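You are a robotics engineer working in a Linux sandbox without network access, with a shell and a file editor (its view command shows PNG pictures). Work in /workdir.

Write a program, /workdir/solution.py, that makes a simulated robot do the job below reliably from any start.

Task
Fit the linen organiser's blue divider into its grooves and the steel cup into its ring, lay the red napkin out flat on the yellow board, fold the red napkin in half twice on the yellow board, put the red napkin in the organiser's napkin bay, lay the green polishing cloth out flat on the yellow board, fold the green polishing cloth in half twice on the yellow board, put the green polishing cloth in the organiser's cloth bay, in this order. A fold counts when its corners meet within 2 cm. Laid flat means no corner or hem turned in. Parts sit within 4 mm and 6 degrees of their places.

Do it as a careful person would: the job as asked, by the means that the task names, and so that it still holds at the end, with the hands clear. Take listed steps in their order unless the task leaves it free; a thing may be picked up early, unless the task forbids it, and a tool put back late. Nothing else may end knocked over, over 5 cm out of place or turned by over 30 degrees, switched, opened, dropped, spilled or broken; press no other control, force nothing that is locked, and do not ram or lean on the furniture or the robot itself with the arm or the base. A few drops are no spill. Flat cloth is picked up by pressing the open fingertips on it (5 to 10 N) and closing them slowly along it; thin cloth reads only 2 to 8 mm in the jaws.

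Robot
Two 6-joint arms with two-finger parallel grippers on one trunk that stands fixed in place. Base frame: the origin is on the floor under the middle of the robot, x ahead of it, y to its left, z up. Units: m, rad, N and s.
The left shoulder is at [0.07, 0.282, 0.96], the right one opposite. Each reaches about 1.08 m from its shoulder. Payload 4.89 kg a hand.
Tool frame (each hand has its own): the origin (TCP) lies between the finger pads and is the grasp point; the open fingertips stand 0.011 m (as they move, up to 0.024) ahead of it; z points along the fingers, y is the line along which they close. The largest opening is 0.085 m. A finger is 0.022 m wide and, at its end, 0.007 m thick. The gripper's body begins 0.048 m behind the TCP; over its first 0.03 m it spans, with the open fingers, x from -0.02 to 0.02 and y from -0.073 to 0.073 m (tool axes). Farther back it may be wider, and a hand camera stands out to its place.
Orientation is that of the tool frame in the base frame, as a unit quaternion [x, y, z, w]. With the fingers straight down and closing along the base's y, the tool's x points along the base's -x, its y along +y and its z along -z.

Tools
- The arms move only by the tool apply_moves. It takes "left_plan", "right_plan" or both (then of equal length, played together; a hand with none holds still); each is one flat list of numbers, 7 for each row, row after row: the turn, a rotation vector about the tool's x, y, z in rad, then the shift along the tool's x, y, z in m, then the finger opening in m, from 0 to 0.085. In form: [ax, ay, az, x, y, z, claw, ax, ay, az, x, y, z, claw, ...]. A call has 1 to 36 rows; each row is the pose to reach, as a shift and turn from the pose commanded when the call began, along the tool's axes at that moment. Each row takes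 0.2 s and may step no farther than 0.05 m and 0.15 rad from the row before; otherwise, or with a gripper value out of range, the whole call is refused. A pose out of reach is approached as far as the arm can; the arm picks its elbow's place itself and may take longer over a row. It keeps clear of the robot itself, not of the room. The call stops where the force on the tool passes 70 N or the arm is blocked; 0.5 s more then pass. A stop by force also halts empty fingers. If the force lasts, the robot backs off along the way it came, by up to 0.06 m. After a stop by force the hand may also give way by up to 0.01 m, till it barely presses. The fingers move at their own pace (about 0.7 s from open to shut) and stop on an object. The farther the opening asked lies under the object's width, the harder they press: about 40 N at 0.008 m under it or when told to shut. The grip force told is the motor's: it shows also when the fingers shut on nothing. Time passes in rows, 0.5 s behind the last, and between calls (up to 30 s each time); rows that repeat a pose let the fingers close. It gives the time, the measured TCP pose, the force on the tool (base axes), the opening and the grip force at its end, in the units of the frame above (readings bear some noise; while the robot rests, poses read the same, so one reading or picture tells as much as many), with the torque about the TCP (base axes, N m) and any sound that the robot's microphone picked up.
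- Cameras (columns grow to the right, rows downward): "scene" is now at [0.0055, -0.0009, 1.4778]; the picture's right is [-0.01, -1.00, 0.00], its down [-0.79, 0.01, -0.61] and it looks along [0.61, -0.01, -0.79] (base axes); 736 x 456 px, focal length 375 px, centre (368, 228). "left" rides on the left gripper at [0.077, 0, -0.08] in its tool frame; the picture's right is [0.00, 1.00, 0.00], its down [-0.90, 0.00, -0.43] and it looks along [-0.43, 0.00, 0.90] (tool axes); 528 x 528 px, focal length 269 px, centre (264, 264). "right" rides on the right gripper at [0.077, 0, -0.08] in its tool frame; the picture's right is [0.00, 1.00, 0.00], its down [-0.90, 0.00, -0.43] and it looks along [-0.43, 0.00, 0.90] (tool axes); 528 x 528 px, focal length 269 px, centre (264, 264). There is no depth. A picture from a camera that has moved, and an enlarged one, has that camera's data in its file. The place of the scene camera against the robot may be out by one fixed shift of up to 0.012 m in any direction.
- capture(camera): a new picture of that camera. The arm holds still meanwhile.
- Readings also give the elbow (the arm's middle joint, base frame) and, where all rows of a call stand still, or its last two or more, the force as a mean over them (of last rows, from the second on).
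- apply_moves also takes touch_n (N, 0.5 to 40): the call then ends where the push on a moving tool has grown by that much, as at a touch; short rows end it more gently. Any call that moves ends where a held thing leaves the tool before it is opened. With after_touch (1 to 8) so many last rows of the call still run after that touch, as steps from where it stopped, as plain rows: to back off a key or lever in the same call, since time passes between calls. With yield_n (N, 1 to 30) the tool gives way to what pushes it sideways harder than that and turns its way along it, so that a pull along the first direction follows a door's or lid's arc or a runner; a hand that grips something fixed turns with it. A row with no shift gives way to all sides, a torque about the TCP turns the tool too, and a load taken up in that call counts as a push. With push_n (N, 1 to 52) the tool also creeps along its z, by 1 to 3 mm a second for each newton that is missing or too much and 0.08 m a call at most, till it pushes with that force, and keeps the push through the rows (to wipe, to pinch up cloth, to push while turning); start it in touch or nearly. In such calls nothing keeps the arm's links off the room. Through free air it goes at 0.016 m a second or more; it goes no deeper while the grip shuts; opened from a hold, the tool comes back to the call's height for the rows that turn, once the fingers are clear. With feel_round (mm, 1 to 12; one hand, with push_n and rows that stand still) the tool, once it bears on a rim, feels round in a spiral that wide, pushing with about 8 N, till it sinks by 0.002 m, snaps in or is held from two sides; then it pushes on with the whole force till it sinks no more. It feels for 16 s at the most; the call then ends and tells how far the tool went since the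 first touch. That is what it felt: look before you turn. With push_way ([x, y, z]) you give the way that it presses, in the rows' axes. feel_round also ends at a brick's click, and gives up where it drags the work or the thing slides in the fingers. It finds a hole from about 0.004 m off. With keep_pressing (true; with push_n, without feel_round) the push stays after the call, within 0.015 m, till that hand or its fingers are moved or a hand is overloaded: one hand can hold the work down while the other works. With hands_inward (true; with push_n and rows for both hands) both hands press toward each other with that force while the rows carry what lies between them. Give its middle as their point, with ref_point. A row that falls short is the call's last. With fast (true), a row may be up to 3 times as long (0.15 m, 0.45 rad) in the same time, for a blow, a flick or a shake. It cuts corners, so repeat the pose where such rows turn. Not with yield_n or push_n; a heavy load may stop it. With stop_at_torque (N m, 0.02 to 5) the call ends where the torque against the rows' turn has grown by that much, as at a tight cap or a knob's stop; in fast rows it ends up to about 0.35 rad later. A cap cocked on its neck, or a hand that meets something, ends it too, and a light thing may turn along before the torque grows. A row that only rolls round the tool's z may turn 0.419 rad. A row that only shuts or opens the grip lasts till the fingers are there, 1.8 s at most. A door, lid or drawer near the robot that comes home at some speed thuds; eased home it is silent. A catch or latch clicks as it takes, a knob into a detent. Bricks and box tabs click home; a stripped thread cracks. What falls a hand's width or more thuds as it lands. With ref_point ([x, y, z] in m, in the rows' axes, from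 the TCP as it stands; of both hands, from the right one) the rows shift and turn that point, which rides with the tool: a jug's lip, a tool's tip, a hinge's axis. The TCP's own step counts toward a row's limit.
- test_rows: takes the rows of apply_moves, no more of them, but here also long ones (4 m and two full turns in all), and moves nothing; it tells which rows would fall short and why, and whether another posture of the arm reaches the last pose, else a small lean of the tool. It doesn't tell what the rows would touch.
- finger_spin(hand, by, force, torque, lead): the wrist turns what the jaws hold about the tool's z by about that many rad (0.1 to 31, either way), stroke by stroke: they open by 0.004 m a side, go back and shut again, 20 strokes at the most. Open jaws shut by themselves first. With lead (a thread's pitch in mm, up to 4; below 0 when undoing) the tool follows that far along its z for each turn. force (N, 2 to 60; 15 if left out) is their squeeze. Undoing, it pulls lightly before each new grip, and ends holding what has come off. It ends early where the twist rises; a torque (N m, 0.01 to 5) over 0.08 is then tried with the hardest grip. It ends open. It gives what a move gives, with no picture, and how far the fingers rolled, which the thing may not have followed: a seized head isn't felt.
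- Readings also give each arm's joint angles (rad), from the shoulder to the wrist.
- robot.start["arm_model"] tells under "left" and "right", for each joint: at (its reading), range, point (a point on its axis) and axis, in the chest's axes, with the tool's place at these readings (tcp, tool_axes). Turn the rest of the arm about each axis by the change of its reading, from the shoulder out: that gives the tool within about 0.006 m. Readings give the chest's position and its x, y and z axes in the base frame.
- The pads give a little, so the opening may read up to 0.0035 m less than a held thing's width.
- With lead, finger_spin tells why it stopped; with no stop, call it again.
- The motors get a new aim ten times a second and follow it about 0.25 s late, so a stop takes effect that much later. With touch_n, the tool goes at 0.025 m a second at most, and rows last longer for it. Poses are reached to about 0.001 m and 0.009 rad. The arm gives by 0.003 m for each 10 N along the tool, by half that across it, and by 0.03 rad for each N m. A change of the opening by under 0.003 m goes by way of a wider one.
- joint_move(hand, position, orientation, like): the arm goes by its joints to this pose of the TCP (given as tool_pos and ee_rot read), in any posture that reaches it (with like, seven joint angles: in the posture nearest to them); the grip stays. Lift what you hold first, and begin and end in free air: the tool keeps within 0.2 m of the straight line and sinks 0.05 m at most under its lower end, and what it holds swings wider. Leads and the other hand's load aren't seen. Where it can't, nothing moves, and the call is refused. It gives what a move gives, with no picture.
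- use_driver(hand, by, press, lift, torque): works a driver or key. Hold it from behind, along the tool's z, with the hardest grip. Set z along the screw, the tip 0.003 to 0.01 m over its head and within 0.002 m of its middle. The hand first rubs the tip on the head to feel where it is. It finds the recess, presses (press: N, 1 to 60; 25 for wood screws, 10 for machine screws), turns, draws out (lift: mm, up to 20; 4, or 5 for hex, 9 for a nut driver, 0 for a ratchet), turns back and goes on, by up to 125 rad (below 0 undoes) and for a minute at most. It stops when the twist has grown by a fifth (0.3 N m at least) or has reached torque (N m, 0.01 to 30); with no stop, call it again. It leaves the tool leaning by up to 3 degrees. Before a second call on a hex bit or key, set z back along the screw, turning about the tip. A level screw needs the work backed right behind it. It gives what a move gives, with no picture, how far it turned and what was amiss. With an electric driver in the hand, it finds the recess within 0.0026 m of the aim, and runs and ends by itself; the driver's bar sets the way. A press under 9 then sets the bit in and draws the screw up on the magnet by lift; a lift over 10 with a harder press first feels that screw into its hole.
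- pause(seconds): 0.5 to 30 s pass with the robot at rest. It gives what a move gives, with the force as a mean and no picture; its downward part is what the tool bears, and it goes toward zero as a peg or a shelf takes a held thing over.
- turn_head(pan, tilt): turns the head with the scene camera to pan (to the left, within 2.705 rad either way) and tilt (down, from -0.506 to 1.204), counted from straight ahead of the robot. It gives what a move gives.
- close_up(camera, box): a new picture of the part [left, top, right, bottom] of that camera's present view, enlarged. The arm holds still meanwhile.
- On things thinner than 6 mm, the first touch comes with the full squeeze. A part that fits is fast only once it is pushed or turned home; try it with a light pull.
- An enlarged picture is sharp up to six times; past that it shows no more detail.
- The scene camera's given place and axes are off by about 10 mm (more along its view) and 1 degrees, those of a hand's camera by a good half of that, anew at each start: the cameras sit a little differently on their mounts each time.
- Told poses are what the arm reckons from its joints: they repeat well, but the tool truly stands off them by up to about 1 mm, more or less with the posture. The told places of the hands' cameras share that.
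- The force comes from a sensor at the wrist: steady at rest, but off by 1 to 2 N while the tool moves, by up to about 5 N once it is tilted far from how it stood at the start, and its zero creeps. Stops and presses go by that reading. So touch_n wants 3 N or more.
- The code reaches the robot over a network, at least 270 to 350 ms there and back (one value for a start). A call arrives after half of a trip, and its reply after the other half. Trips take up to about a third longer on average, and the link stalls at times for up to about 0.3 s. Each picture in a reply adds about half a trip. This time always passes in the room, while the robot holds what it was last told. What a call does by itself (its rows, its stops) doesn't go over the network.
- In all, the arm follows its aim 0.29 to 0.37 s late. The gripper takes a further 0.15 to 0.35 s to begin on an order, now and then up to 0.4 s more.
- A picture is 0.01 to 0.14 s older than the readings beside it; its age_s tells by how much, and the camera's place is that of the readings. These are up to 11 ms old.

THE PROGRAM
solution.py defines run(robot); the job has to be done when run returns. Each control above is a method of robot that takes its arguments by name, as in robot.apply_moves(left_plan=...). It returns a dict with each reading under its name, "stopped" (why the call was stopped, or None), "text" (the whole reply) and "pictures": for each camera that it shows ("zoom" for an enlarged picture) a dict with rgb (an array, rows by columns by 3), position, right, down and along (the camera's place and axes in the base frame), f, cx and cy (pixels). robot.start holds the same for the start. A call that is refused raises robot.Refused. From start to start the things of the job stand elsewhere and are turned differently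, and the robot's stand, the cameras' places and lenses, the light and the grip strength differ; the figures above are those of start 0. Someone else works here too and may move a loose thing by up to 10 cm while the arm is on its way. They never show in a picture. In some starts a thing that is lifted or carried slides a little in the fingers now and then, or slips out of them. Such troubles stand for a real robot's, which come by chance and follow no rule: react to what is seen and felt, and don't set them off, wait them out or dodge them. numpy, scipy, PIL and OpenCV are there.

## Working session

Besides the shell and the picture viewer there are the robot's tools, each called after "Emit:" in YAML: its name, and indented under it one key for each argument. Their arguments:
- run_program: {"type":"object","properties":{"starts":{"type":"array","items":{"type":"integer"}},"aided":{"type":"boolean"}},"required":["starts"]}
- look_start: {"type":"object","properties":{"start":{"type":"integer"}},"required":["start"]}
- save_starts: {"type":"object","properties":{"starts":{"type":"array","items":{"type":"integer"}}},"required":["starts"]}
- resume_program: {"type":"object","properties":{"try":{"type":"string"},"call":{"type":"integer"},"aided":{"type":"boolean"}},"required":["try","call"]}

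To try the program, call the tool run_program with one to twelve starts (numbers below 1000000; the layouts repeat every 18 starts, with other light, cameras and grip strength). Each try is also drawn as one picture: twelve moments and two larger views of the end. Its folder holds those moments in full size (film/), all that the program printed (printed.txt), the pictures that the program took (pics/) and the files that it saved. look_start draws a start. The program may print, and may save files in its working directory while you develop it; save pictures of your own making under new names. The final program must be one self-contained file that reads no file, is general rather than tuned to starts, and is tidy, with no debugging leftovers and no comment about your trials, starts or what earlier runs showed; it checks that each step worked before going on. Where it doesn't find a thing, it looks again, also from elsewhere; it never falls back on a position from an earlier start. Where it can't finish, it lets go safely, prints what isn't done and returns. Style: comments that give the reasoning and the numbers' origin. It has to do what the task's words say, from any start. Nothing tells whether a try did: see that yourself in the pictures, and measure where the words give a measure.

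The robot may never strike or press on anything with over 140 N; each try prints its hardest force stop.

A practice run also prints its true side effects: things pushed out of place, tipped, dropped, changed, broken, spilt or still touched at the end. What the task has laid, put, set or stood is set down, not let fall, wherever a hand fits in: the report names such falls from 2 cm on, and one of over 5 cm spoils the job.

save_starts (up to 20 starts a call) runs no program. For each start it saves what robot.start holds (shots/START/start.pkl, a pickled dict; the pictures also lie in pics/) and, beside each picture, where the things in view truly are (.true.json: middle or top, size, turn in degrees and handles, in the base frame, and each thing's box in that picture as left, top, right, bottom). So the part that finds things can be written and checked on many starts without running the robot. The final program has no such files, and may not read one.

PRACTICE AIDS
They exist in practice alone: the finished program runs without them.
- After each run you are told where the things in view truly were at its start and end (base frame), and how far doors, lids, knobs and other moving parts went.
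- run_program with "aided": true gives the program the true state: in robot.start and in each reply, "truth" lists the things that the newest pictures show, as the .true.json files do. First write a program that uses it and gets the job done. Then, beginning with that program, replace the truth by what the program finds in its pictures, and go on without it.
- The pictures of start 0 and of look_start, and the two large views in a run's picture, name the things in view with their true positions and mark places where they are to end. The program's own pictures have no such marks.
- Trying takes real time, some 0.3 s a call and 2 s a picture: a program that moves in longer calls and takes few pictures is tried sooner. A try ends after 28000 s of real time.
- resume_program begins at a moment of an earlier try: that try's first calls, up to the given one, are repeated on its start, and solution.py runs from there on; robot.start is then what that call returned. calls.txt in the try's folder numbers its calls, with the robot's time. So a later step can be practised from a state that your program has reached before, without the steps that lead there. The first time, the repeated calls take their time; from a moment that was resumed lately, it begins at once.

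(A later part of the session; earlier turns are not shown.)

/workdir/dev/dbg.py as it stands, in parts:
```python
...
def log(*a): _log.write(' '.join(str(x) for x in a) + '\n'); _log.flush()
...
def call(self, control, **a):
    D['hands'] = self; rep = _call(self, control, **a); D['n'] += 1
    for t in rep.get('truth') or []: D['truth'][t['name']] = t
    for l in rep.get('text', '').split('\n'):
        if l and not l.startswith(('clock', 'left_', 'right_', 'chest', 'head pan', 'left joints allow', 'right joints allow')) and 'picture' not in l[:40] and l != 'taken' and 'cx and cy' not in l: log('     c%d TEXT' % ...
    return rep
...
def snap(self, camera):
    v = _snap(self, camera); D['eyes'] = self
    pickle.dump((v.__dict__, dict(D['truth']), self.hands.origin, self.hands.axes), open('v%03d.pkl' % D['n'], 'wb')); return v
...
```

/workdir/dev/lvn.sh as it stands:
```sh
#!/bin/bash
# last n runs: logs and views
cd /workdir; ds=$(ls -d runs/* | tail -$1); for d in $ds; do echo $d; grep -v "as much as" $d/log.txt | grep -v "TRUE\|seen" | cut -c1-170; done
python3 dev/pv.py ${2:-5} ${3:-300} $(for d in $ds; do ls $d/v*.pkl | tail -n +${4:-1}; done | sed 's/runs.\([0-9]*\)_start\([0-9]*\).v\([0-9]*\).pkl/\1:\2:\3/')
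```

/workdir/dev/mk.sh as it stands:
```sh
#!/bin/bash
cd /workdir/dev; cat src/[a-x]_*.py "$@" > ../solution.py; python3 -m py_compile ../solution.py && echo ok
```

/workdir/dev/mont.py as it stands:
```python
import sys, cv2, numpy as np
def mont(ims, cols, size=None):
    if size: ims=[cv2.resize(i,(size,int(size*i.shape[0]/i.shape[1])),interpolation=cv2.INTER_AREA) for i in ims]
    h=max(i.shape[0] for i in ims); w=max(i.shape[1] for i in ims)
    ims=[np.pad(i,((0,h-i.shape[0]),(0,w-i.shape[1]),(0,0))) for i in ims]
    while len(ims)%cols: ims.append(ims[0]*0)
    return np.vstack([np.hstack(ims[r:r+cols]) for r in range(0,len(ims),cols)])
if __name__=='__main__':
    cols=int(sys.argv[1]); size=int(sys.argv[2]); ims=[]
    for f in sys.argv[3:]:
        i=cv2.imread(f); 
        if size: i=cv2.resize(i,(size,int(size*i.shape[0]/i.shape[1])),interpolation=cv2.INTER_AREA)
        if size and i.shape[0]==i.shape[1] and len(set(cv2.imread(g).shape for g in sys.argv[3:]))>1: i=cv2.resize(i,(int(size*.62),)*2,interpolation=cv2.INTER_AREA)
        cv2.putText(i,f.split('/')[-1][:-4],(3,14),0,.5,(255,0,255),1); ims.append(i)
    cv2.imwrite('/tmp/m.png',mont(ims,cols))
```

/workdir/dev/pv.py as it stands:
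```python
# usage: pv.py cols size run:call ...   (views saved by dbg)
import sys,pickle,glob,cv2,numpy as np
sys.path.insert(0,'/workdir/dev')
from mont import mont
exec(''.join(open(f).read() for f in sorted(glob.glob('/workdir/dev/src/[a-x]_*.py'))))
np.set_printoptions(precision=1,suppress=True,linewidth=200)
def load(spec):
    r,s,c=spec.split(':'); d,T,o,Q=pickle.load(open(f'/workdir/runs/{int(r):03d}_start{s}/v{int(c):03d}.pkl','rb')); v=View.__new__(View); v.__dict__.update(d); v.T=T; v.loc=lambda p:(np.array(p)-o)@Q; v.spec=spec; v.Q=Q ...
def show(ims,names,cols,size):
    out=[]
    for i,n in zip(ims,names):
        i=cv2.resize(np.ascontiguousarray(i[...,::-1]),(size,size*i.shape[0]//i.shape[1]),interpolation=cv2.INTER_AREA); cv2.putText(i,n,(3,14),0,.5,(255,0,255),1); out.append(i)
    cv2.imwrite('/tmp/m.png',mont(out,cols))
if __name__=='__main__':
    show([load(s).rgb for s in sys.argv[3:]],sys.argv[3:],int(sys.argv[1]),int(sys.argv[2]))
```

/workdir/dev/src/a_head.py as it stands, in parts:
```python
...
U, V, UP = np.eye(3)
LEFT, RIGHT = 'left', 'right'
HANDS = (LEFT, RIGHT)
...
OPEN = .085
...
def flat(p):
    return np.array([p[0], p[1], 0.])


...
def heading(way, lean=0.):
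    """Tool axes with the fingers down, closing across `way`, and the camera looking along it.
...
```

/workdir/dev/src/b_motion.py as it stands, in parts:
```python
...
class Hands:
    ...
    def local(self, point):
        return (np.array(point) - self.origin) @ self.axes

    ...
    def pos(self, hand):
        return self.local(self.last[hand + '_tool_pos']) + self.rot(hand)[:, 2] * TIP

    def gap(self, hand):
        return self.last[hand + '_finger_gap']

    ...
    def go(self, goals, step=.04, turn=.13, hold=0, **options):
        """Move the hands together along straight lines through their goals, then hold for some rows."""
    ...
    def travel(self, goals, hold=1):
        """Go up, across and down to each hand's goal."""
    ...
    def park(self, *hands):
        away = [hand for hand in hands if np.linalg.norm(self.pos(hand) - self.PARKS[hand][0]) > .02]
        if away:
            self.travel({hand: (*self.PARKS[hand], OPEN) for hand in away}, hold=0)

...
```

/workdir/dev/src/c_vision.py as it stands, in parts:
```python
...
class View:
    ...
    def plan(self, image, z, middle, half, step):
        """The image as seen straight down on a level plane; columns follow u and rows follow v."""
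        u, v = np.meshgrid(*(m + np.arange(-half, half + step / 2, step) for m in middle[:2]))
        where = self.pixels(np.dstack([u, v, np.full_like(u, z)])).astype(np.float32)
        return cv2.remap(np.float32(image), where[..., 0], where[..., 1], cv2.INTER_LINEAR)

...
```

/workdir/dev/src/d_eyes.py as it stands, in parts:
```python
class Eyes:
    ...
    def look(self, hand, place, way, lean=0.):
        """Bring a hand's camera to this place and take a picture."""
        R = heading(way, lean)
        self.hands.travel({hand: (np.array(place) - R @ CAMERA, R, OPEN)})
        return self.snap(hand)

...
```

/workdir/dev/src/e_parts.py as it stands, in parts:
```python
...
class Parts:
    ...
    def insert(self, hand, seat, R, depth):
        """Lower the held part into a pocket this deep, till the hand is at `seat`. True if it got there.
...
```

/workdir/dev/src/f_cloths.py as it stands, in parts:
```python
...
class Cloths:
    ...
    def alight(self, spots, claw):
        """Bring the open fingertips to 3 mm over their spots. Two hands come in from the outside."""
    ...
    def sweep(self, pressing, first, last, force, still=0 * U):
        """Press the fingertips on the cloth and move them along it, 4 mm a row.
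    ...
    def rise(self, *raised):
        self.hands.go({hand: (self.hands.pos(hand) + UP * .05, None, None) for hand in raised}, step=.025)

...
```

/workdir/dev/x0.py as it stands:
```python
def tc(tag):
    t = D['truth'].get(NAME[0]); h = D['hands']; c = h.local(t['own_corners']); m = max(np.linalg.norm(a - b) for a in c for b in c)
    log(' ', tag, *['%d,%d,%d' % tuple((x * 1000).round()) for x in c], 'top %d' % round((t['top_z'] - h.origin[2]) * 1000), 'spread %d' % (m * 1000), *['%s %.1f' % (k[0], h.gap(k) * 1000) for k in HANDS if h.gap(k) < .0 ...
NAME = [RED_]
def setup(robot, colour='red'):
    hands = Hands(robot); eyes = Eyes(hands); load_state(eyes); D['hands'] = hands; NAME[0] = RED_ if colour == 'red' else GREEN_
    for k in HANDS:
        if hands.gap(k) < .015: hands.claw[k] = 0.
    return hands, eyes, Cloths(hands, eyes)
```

View /tmp/m.png

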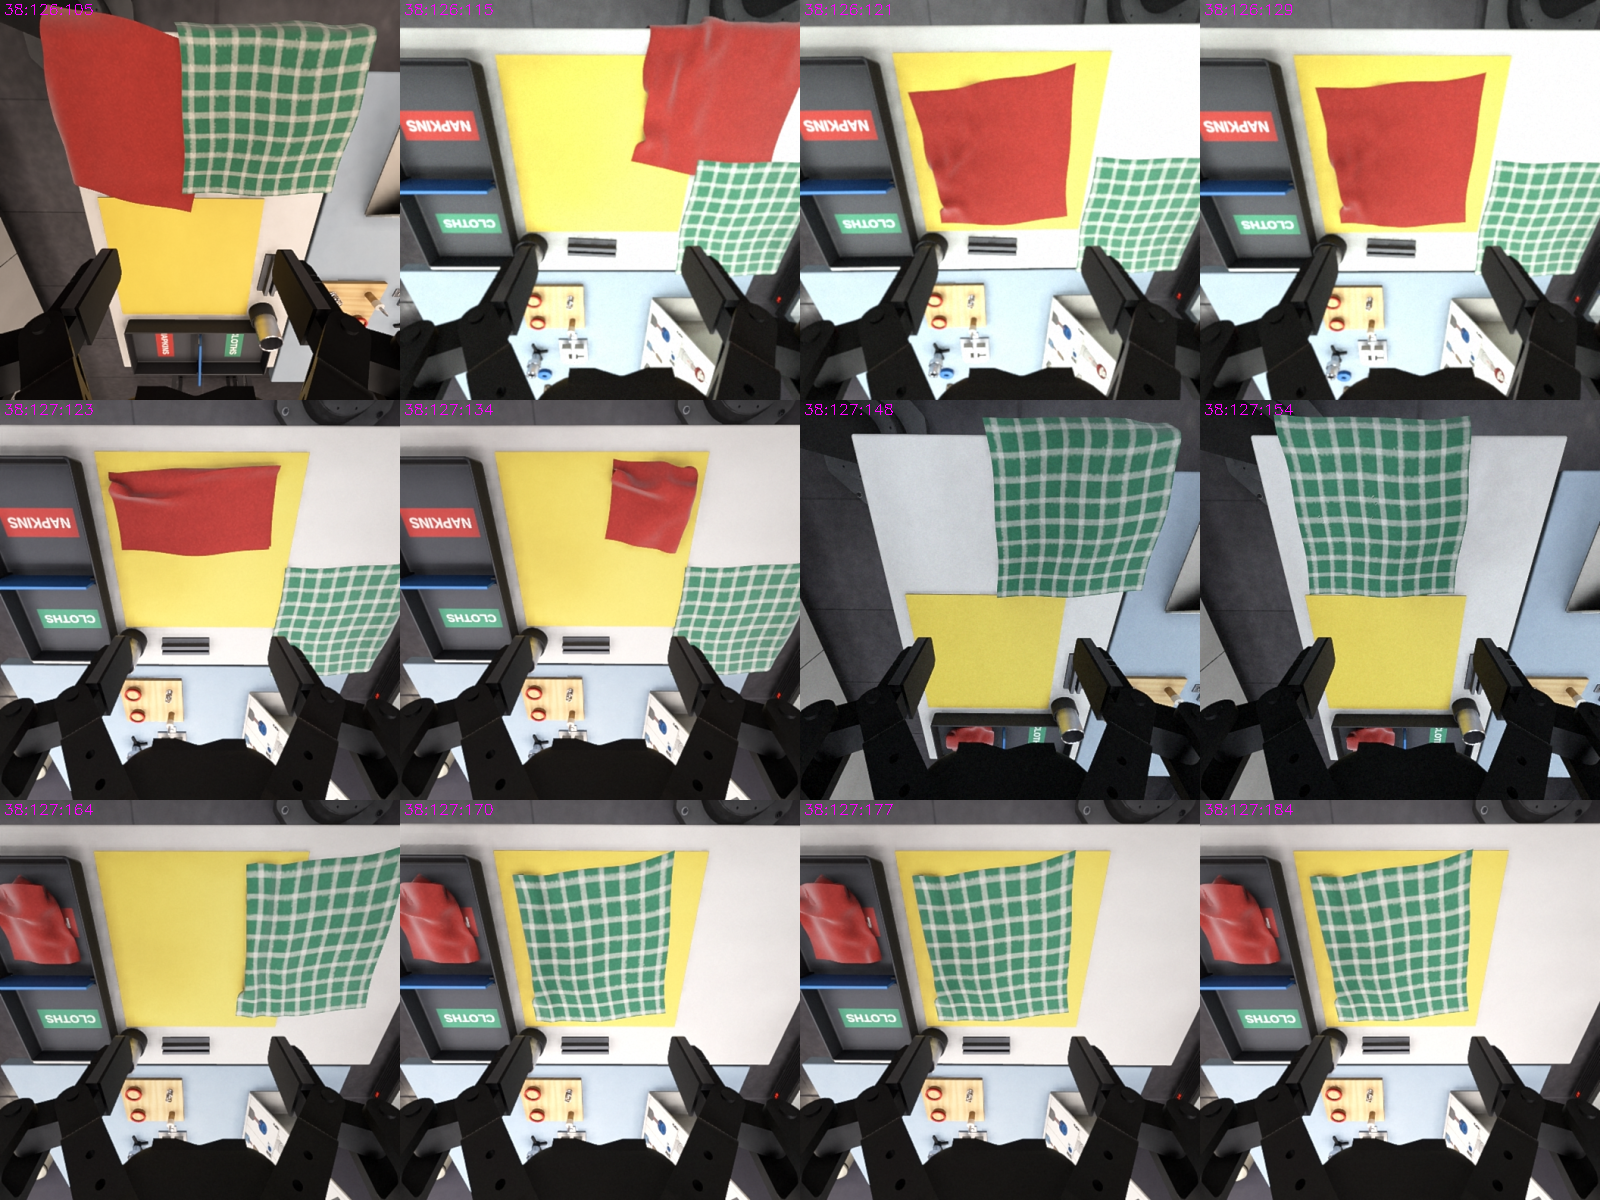

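```bash
cd /workdir/dev; cat > x7.py <<'EOF'
def cs(): return D['hands'].local(D['truth'][NAME[0]]['own_corners'])
def sides(tag):
    c = cs(); h = D['hands']; d = lambda i, j: round(1000 * np.linalg.norm(c[i] - c[j]))
    log('  ', tag, 'u', d(0, 1), d(2, 3), 'v', d(0, 3), d(1, 2), 'top %d' % round((D['truth'][NAME[0]]['top_z'] - h.origin[2]) * 1000), *['%.1f/%.0fN' % (h.gap(k) * 1000, h.last[k + '_finger_force']) for k in HANDS if h.gap(k) < .02])
def run(robot):
    hands, eyes, cl = setup(robot)
    try:
        eyes.snap(RIGHT); sides('start')
        for claw, end, N, u in ((.05, .009, 7, .06), (.05, .006, 7, .06), (.05, .004, 7, -.06), (.05, .002, 7, 0), (.05, .0, 7, .06)):
            log(claw, end, N)
            spots = {LEFT: (np.array([u, .1, 0]), heading(-V)), RIGHT: (np.array([u, -.1, 0]), heading(V))}
            cl.alight(spots, claw); cl.sweep(spots, claw, end, N); hands.call('pause', seconds=.5); eyes.snap(RIGHT); sides('pinched')
            starts = {h: hands.pos(h) for h in spots}
            hands.go({h: (p + UP * .04, None, None) for h, p in starts.items()}, step=.01, hold=2); eyes.snap(RIGHT); sides('lifted')
            hands.go({h: (p + UP * .003, None, None) for h, p in starts.items()}, step=.01)
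            cl.sweep(spots, end, claw, 7); cl.rise(*spots); hands.go({h: (p + UP * .12, None, None) for h, p in starts.items()}); eyes.snap(RIGHT); sides('back')
    except Exception: log(traceback.format_exc())
EOF
./mk.sh dbg.py x0.py x7.py
```

```text
ok
```

Emit:
resume_program:
  try: "038_start137"
  call: 115
  aided: true

```text
start 137: the program ran to its end; ended at 404 s after 61 calls; force stops 0; side effects: none; picture: runs/039_start137/film.png
truly, at the start (base frame, m): divider middle [0.793, -0.017, 0.773], turned -44.0 degrees; straw cup middle [0.706, 0.089, 0.775], turned 134.0 degrees; red napkin middle [0.441, -0.019, 0.741], its own corners [[0.259, -0.011, 0.741], [0.426, -0.196, 0.739], [0.615, -0.029, 0.745], [0.447, 0.156, 0.741]], 100% lying open; yellow board top [0.651, -0.151, 0.744], turned -45.0 degrees; organiser's napkin bay top [0.799, -0.371, 0.745], turned -45.0 degrees; green polishing cloth middle [0.555, 0.155, 0.74], its own corners [[0.375, 0.159, 0.711], [0.534, -0.028, 0.742], [0.734, 0.139, 0.741], [0.565, 0.329, 0.718]], 100% lying open; organiser's cloth bay top [0.922, -0.247, 0.745], turned -45.0 degrees; measure leaflet middle [0.885, 0.388, 0.873], turned 45.0 degrees; divider rest middle [0.793, -0.017, 0.75], turned -44.0 degrees; valve spring middle [0.933, 0.028, 0.763], turned 135.0 degrees; linen organiser middle [0.84, -0.288, 0.757], turned -45.0 degrees; plunger middle [0.99, 0.085, 0.777], turned 135.0 degrees
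truly, at the end (base frame, m): divider middle [0.863, -0.309, 0.772], turned -45.0 degrees; straw cup middle [0.882, -0.123, 0.78], turned 123.0 degrees; red napkin middle [0.672, -0.169, 0.748], its own corners [[0.517, -0.236, 0.746], [0.691, -0.317, 0.745], [0.832, -0.131, 0.745], [0.629, -0.02, 0.745]], 85% lying open; yellow board top [0.651, -0.151, 0.744], turned -45.0 degrees; organiser's napkin bay top [0.8, -0.37, 0.745], turned -45.0 degrees; green polishing cloth middle [0.59, 0.136, 0.741], its own corners [[0.405, 0.181, 0.74], [0.545, -0.039, 0.744], [0.763, 0.089, 0.741], [0.632, 0.312, 0.741]], 100% lying open; organiser's cloth bay top [0.923, -0.247, 0.745], turned -45.0 degrees; divider rest middle [0.808, -0.034, 0.75], turned -46.0 degrees; linen organiser middle [0.84, -0.288, 0.757], turned -45.0 degrees; valve spring middle [0.933, 0.028, 0.763], turned 135.0 degrees; chamber seal middle [0.993, -0.032, 0.761], turned 135.0 degrees; drying board middle [0.993, 0.025, 0.756], turned 45.0 degrees; plunger middle [0.99, 0.085, 0.777], turned 135.0 degrees; chamber seal middle [1.05, 0.025, 0.761], turned 135.0 degrees
```

```bash
cd /workdir; dev/lvn.sh 1 6 280 2
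```

```text
runs/039_start137
   start u 250 249 v 251 252 top 2
0.05 0.009 7
   pinched u 215 200 v 253 250 top 16 7.2/1N 7.2/2N
   lifted u 226 219 v 252 244 top 21 9.6/0N 9.2/0N
   back u 245 246 v 253 238 top 8
0.05 0.006 7
   pinched u 217 196 v 252 249 top 17 6.4/0N 6.0/0N
     c19 TEXT stopped in row 6 (right hand): the held thing left the tool; the commanded pose is now the measured one
   lifted u 217 217 v 252 246 top 21 5.6/0N 6.0/0N
   back u 210 241 v 253 235 top 14
0.05 0.004 7
   pinched u 221 202 v 235 246 top 21 10.4/13N 3.6/0N
   lifted u 215 178 v 230 244 top 57 10.4/13N 3.6/1N
   back u 217 237 v 234 246 top 15
0.05 0.002 7
   pinched u 193 199 v 248 248 top 23 9.6/27N 2.4/19N
   lifted u 189 172 v 243 248 top 59 9.2/27N 2.0/18N
   back u 216 224 v 240 247 top 15
0.05 0.0 7
   pinched u 152 186 v 245 250 top 32 2.0/14N 2.4/15N
   lifted u 138 177 v 241 245 top 62 2.0/14N 2.4/14N
   back u 192 231 v 243 233 top 22
```

View /tmp/m.png

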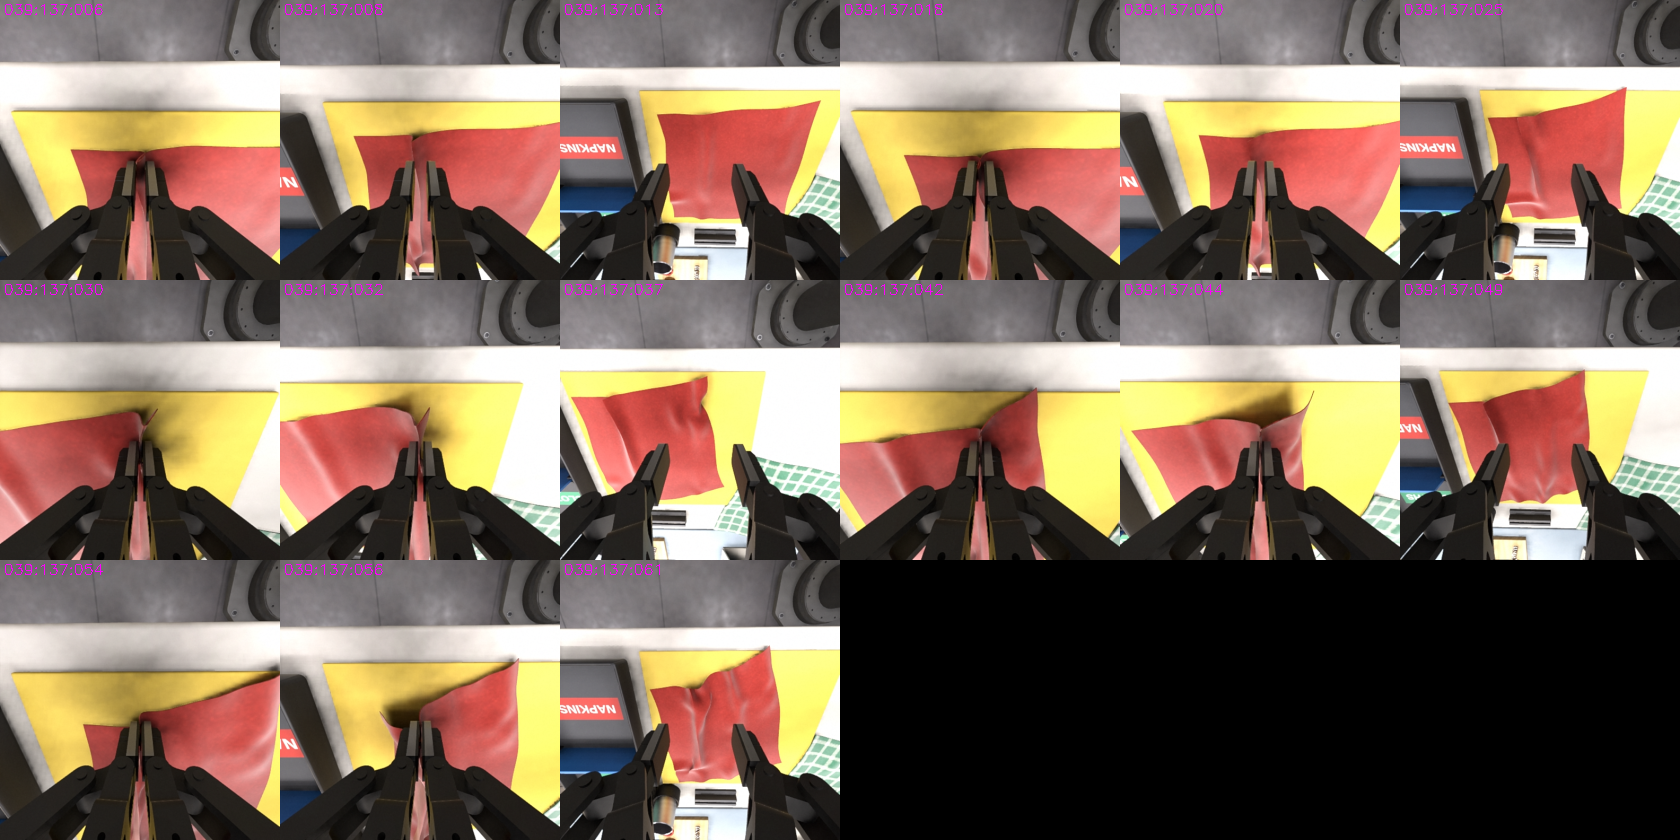

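```bash
cd /workdir; cat > /tmp/b.py <<'EOF'
import sys; sys.path.insert(0,'/workdir/dev')
from pv import *
ims=[];specs=sys.argv[2:]
for s in specs:
    v=load(s); im=v.plan(v.rgb,.002,(0,0),.16,.0006)
    if im[...,0].mean()>im[...,1].mean()*1.25:
        g=im[...,0]*.5+im[...,1]*.5; m=(im[...,0]>im[...,1]*1.6); lo,hi=np.percentile(g[m],[.5,99.5]); g=np.clip((g-lo)/(hi-lo),0,1)*255; im=np.where(m[...,None],g[...,None],im)
    ims.append(np.uint8(im[::-1]))
show(ims,specs,int(sys.argv[1]),min(534,1650//int(sys.argv[1])))
EOF
cp /tmp/b.py dev/plan.py; python3 dev/plan.py 3 39:137:1 39:137:13 39:137:25 38:126:129 38:127:123 38:137:126
```

```text
(no output)
```

View /tmp/m.png

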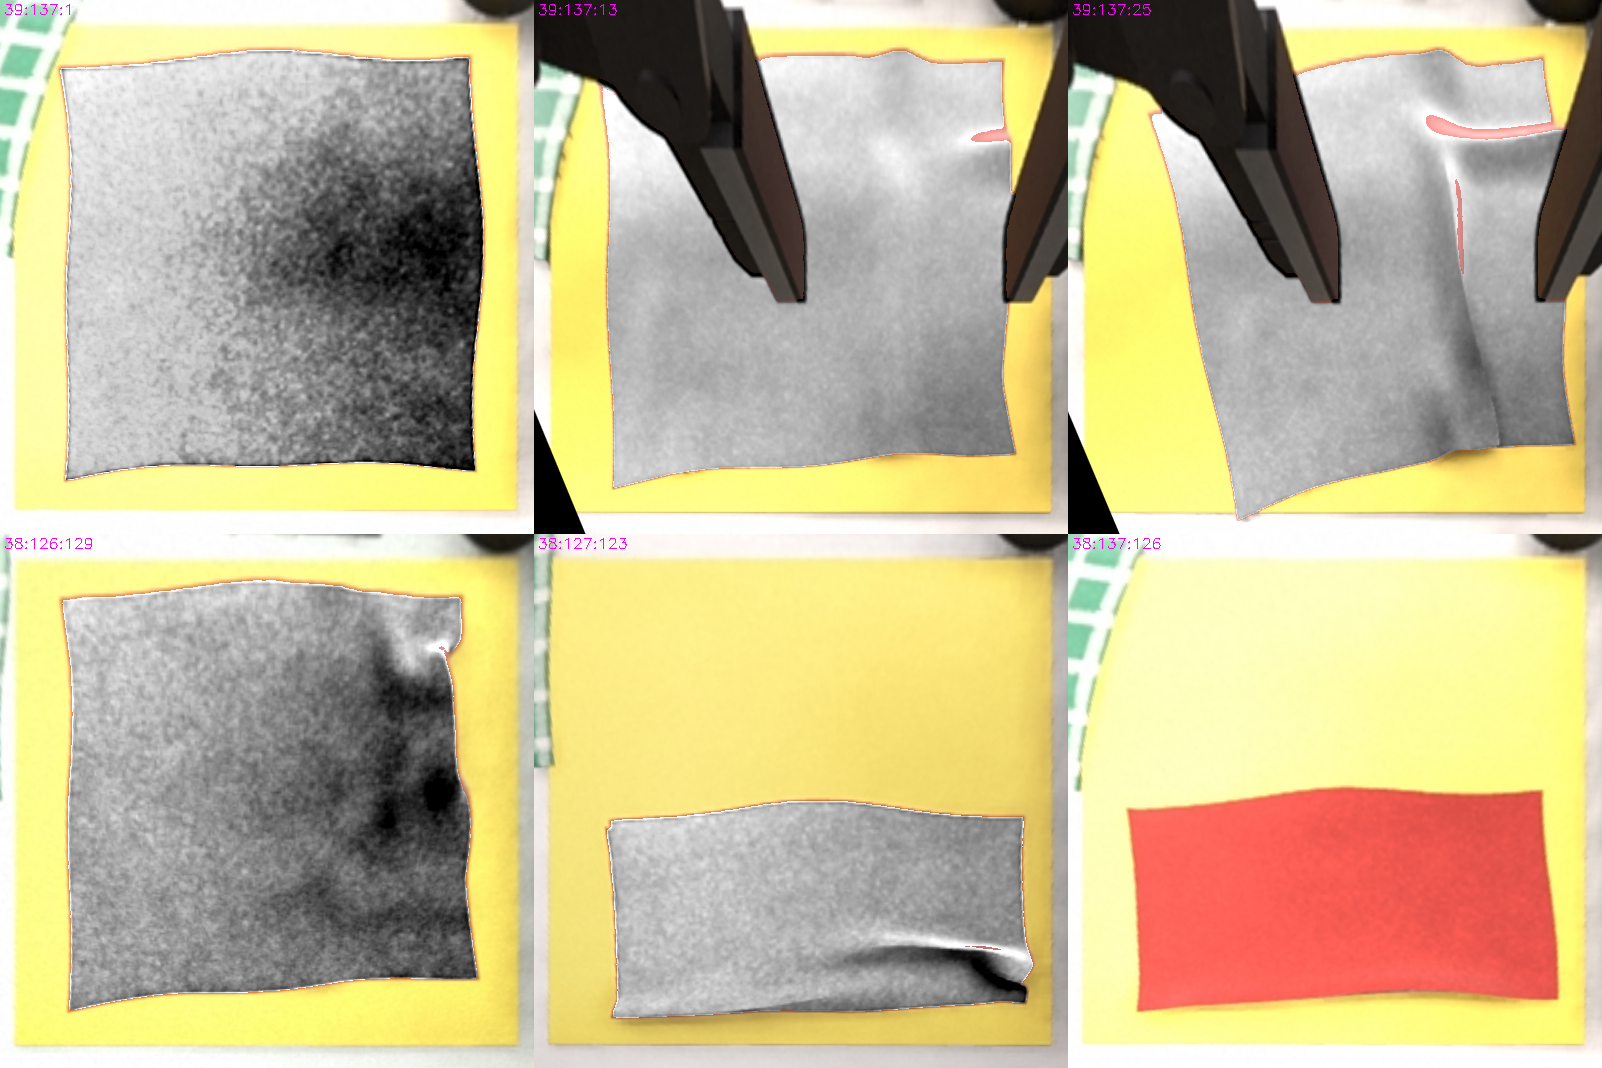

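```bash
cd /workdir/dev; python3 - <<'EOF'
s=open('x7.py').read(); i=s.index('def run'); open('x0.py','a').write(s[:i]+'''def zoom(hands, cam, box):
    p = hands.call('close_up', camera=cam, box=box)['pictures']; p = p.get('zoom') or p[cam]; cv2.imwrite('z%03d.png' % D['n'], p['rgb'][..., ::-1])
''')
EOF
cat > x8.py <<'EOF'
def run(robot):
    hands, eyes, cl = setup(robot)
    try:
        hands.park(LEFT); R = heading(V, .9)
        hands.travel({RIGHT: (np.array([.07, .07, .03]), R, OPEN)}); eyes.snap(RIGHT); sides('start')
        eyes.look(RIGHT, (.06, -.03, .2), V); 
        for point, way, N in (((.105, .075), U, 7), ((.06, .075), U, 7), ((.06, .075), V, 7), ((.06, .075), U + V, 10), ((.06, .075), U - V, 10)):
            cl.alight({RIGHT: (flat(point), heading(way))}, .04); cl.sweep([RIGHT], .04, .075, N); cl.rise(RIGHT)
            eyes.look(RIGHT, (.03, -.06, .28), V); sides(str(point))
    except Exception: log(traceback.format_exc())
EOF
./mk.sh dbg.py x0.py x8.py
```

```text
ok
```

Emit:
resume_program:
  try: "039_start137"
  call: 128
  aided: true

```text
start 137: the program ran to its end; ended at 382 s after 35 calls; force stops 0; side effects: none; picture: runs/040_start137/film.png
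truly, at the start (base frame, m): divider middle [0.793, -0.017, 0.773], turned -44.0 degrees; straw cup middle [0.706, 0.089, 0.775], turned 134.0 degrees; red napkin middle [0.441, -0.019, 0.741], its own corners [[0.259, -0.011, 0.741], [0.426, -0.196, 0.739], [0.615, -0.029, 0.745], [0.447, 0.156, 0.741]], 100% lying open; yellow board top [0.651, -0.151, 0.744], turned -45.0 degrees; organiser's napkin bay top [0.799, -0.371, 0.745], turned -45.0 degrees; green polishing cloth middle [0.555, 0.155, 0.74], its own corners [[0.375, 0.159, 0.711], [0.534, -0.028, 0.742], [0.734, 0.139, 0.741], [0.565, 0.329, 0.718]], 100% lying open; organiser's cloth bay top [0.922, -0.247, 0.745], turned -45.0 degrees; measure leaflet middle [0.885, 0.388, 0.873], turned 45.0 degrees; divider rest middle [0.793, -0.017, 0.75], turned -44.0 degrees; valve spring middle [0.933, 0.028, 0.763], turned 135.0 degrees; linen organiser middle [0.84, -0.288, 0.757], turned -45.0 degrees; plunger middle [0.99, 0.085, 0.777], turned 135.0 degrees
truly, at the end (base frame, m): divider middle [0.863, -0.309, 0.772], turned -45.0 degrees; straw cup middle [0.882, -0.123, 0.78], turned 123.0 degrees; red napkin middle [0.677, -0.151, 0.745], its own corners [[0.496, -0.17, 0.745], [0.685, -0.319, 0.745], [0.847, -0.137, 0.745], [0.662, 0.021, 0.745]], 100% lying open; yellow board top [0.651, -0.151, 0.744], turned -45.0 degrees; organiser's napkin bay top [0.8, -0.37, 0.745], turned -45.0 degrees; green polishing cloth middle [0.59, 0.136, 0.741], its own corners [[0.405, 0.181, 0.74], [0.545, -0.039, 0.744], [0.763, 0.089, 0.741], [0.632, 0.312, 0.741]], 100% lying open; organiser's cloth bay top [0.923, -0.247, 0.745], turned -45.0 degrees; divider rest middle [0.808, -0.034, 0.75], turned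 -46.0 degrees; linen organiser middle [0.84, -0.288, 0.757], turned -45.0 degrees; valve spring middle [0.933, 0.028, 0.763], turned 135.0 degrees; chamber seal middle [0.993, -0.032, 0.761], turned 135.0 degrees; drying board middle [0.993, 0.025, 0.756], turned 45.0 degrees; plunger middle [0.99, 0.085, 0.777], turned 135.0 degrees; chamber seal middle [1.05, 0.025, 0.761], turned 135.0 degrees
```

```bash
cd /workdir; head -3 runs/039_start137/calls.txt; tail -1 runs/039_start137/calls.txt; dev/lvn.sh 1 4 400 2
```

```text
1 0.2 s capture
2 3.1 s apply_moves
3 6.0 s apply_moves
176 403.6 s capture
runs/040_start137
   start u 245 246 v 253 238 top 8
   (0.105, 0.075) u 243 246 v 252 246 top 8
     c15 TEXT stopped in row 2 (right hand): the held thing left the tool; the commanded pose is now the measured one
   (0.06, 0.075) u 242 247 v 252 246 top 8
     c21 TEXT stopped in row 2 (right hand): the held thing left the tool; the commanded pose is now the measured one
   (0.06, 0.075) u 243 240 v 251 245 top 10
     c27 TEXT stopped in row 2 (right hand): the held thing left the tool; the commanded pose is now the measured one
   (0.06, 0.075) u 239 239 v 250 245 top 12
     c33 TEXT stopped in row 2 (right hand): the held thing left the tool; the commanded pose is now the measured one
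   (0.06, 0.075) u 241 243 v 253 244 top 10
```

```bash
cd /workdir; python3 dev/plan.py 3 40:137:11 40:137:17 40:137:23 40:137:29 40:137:35; cp /tmp/m.png /tmp/m1.png;  python3 dev/pv.py 1 528 40:137:3; python3 -c "
import cv2,numpy as np
a=cv2.imread('/tmp/m1.png'); b=cv2.imread('/tmp/m.png'); a[-528:,-528:]=b[:528,:528]; cv2.imwrite('/tmp/m.png',cv2.resize(a,None,fx=.85,fy=.85,interpolation=cv2.INTER_AREA))"; ls runs/040_start137
```

```text
calls.txt
film
film.png
log.txt
pics
printed.txt
solution.py
v003.pkl
v005.pkl
v011.pkl
v017.pkl
v023.pkl
v029.pkl
v035.pkl
```

View /tmp/m.png

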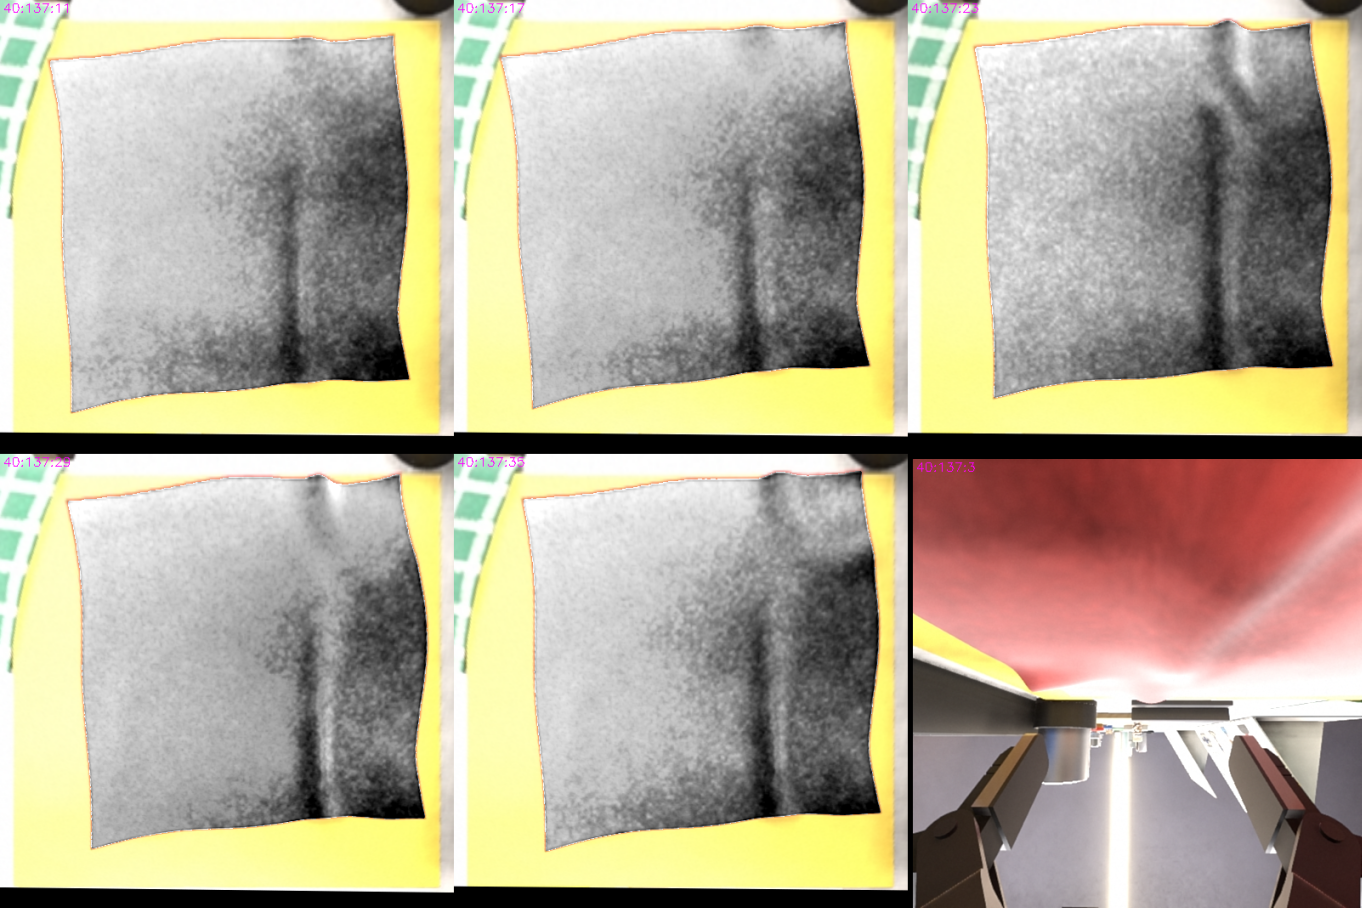

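```bash
cd /workdir; for r in 034 035 036; do grep -av "seen\|TRUE\|TEXT" runs/${r}_start111/log.txt | cut -c1-140; done; grep -a "pinch\|TRUE  red" runs/038_start137/log.txt | tail -6 | cut -c1-150; python3 dev/plan.py 5 38:137:137 38:137:186 38:128:153 38:131:127 38:127:134
```

```text
VARIANT 7,.085,.28,.28,.030,.094,1
  pinched -82,6,1 84,7,1 81,11,2 -70,6,1 top 37 spread 165 l 3.2 r 2.8
    moved [ 42. -42. -45.  52.] [5. 4. 6. 7.] dist [-85.  81.  78. -73.]
  up 42,-3,5 49,-6,12 55,5,22 43,-5,17 top 135 spread 22 l 2.8 r 2.8
  down 8,-8,1 2,0,2 -7,11,4 -12,1,2 top 47 spread 24 l 2.8 r 2.8
  FOLDED 9,-7,1 3,0,2 -5,11,2 -11,2,2 top 28 spread 23
  held 7,-4,1 7,2,1 -1,14,2 -4,-3,0 top 45 spread 20 r 12.0
  set 336,-3,2 334,2,2 316,16,5 310,0,2 top 52 spread 28 r 11.6
  STOWED 333,-4,2 331,0,3 321,14,2 312,-1,3 top 32 spread 21
VARIANT 10,.06,.28,.28,.030,.094,0
  pinched -89,7,1 96,2,1 96,5,5 -90,1,1 top 34 spread 185 l 3.2 r 3.2
    moved [ 35. -30. -30.  33.] [ 6. -1. -1.  2.] dist [-93.  92.  92. -93.]
  up 36,2,17 63,4,18 67,4,21 36,-3,21 top 143 spread 31 l 3.2 r 2.4
  down -5,-1,1 -5,4,3 -6,5,5 -13,-3,1 top 43 spread 11 l 3.2 r 2.4
  FOLDED -5,4,1 -5,8,3 -6,11,5 -14,0,1 top 25 spread 13
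  held -46,-8,1 -45,-4,2 -43,-1,3 -49,-11,0 top 52 spread 12 r 4.3
  set 277,-1,2 279,3,2 282,7,2 276,-3,1 top 58 spread 11 r 4.3
  STOWED 316,2,3 316,6,4 316,11,9 314,-1,2 top 37 spread 14
VARIANT 8,.07,.1,.44,.025,.093,1
  pinched -89,7,1 94,2,1 94,3,2 -88,4,2 top 31 spread 182 l 2.8 r 2.4
    moved [ 35. -33. -33.  35.] [ 6. -1. -3.  5.] dist [-92.  90.  90. -91.]
  up 51,-3,17 60,0,15 62,1,17 31,-10,18 top 137 spread 32 l 2.8 r 2.4
  down -1,-7,1 -1,3,3 -3,3,4 -11,-10,1 top 41 spread 16 l 2.8 r 2.4
  FOLDED 1,-9,1 2,-1,3 0,0,3 -9,-12,1 top 35 spread 15
  held 2,-21,1 12,-18,2 16,-38,17 -7,-20,0 top 50 spread 33 r 4.3
  set 321,-2,2 330,-1,3 340,-27,9 316,-1,1 top 54 spread 36 r 4.3
  STOWED 318,2,3 326,4,5 330,-18,2 316,2,2 top 33 spread 24
 312 c130 pinch True l 9.6 r 2.7
     TRUE  red -20,-27,0 24,-24,15 1,-3,8 -15,-1,1 top 26 open 0.3 | 01,23: 46 18 03,12: 27 32 02,13: 33 47
 349 c141 pinch True r 4.4
 437 c168 pinch True l 2.7 r 2.7
 480 c179 pinch True l 3.6 r 8.4
 520 c190 pinch True r 11.2
```

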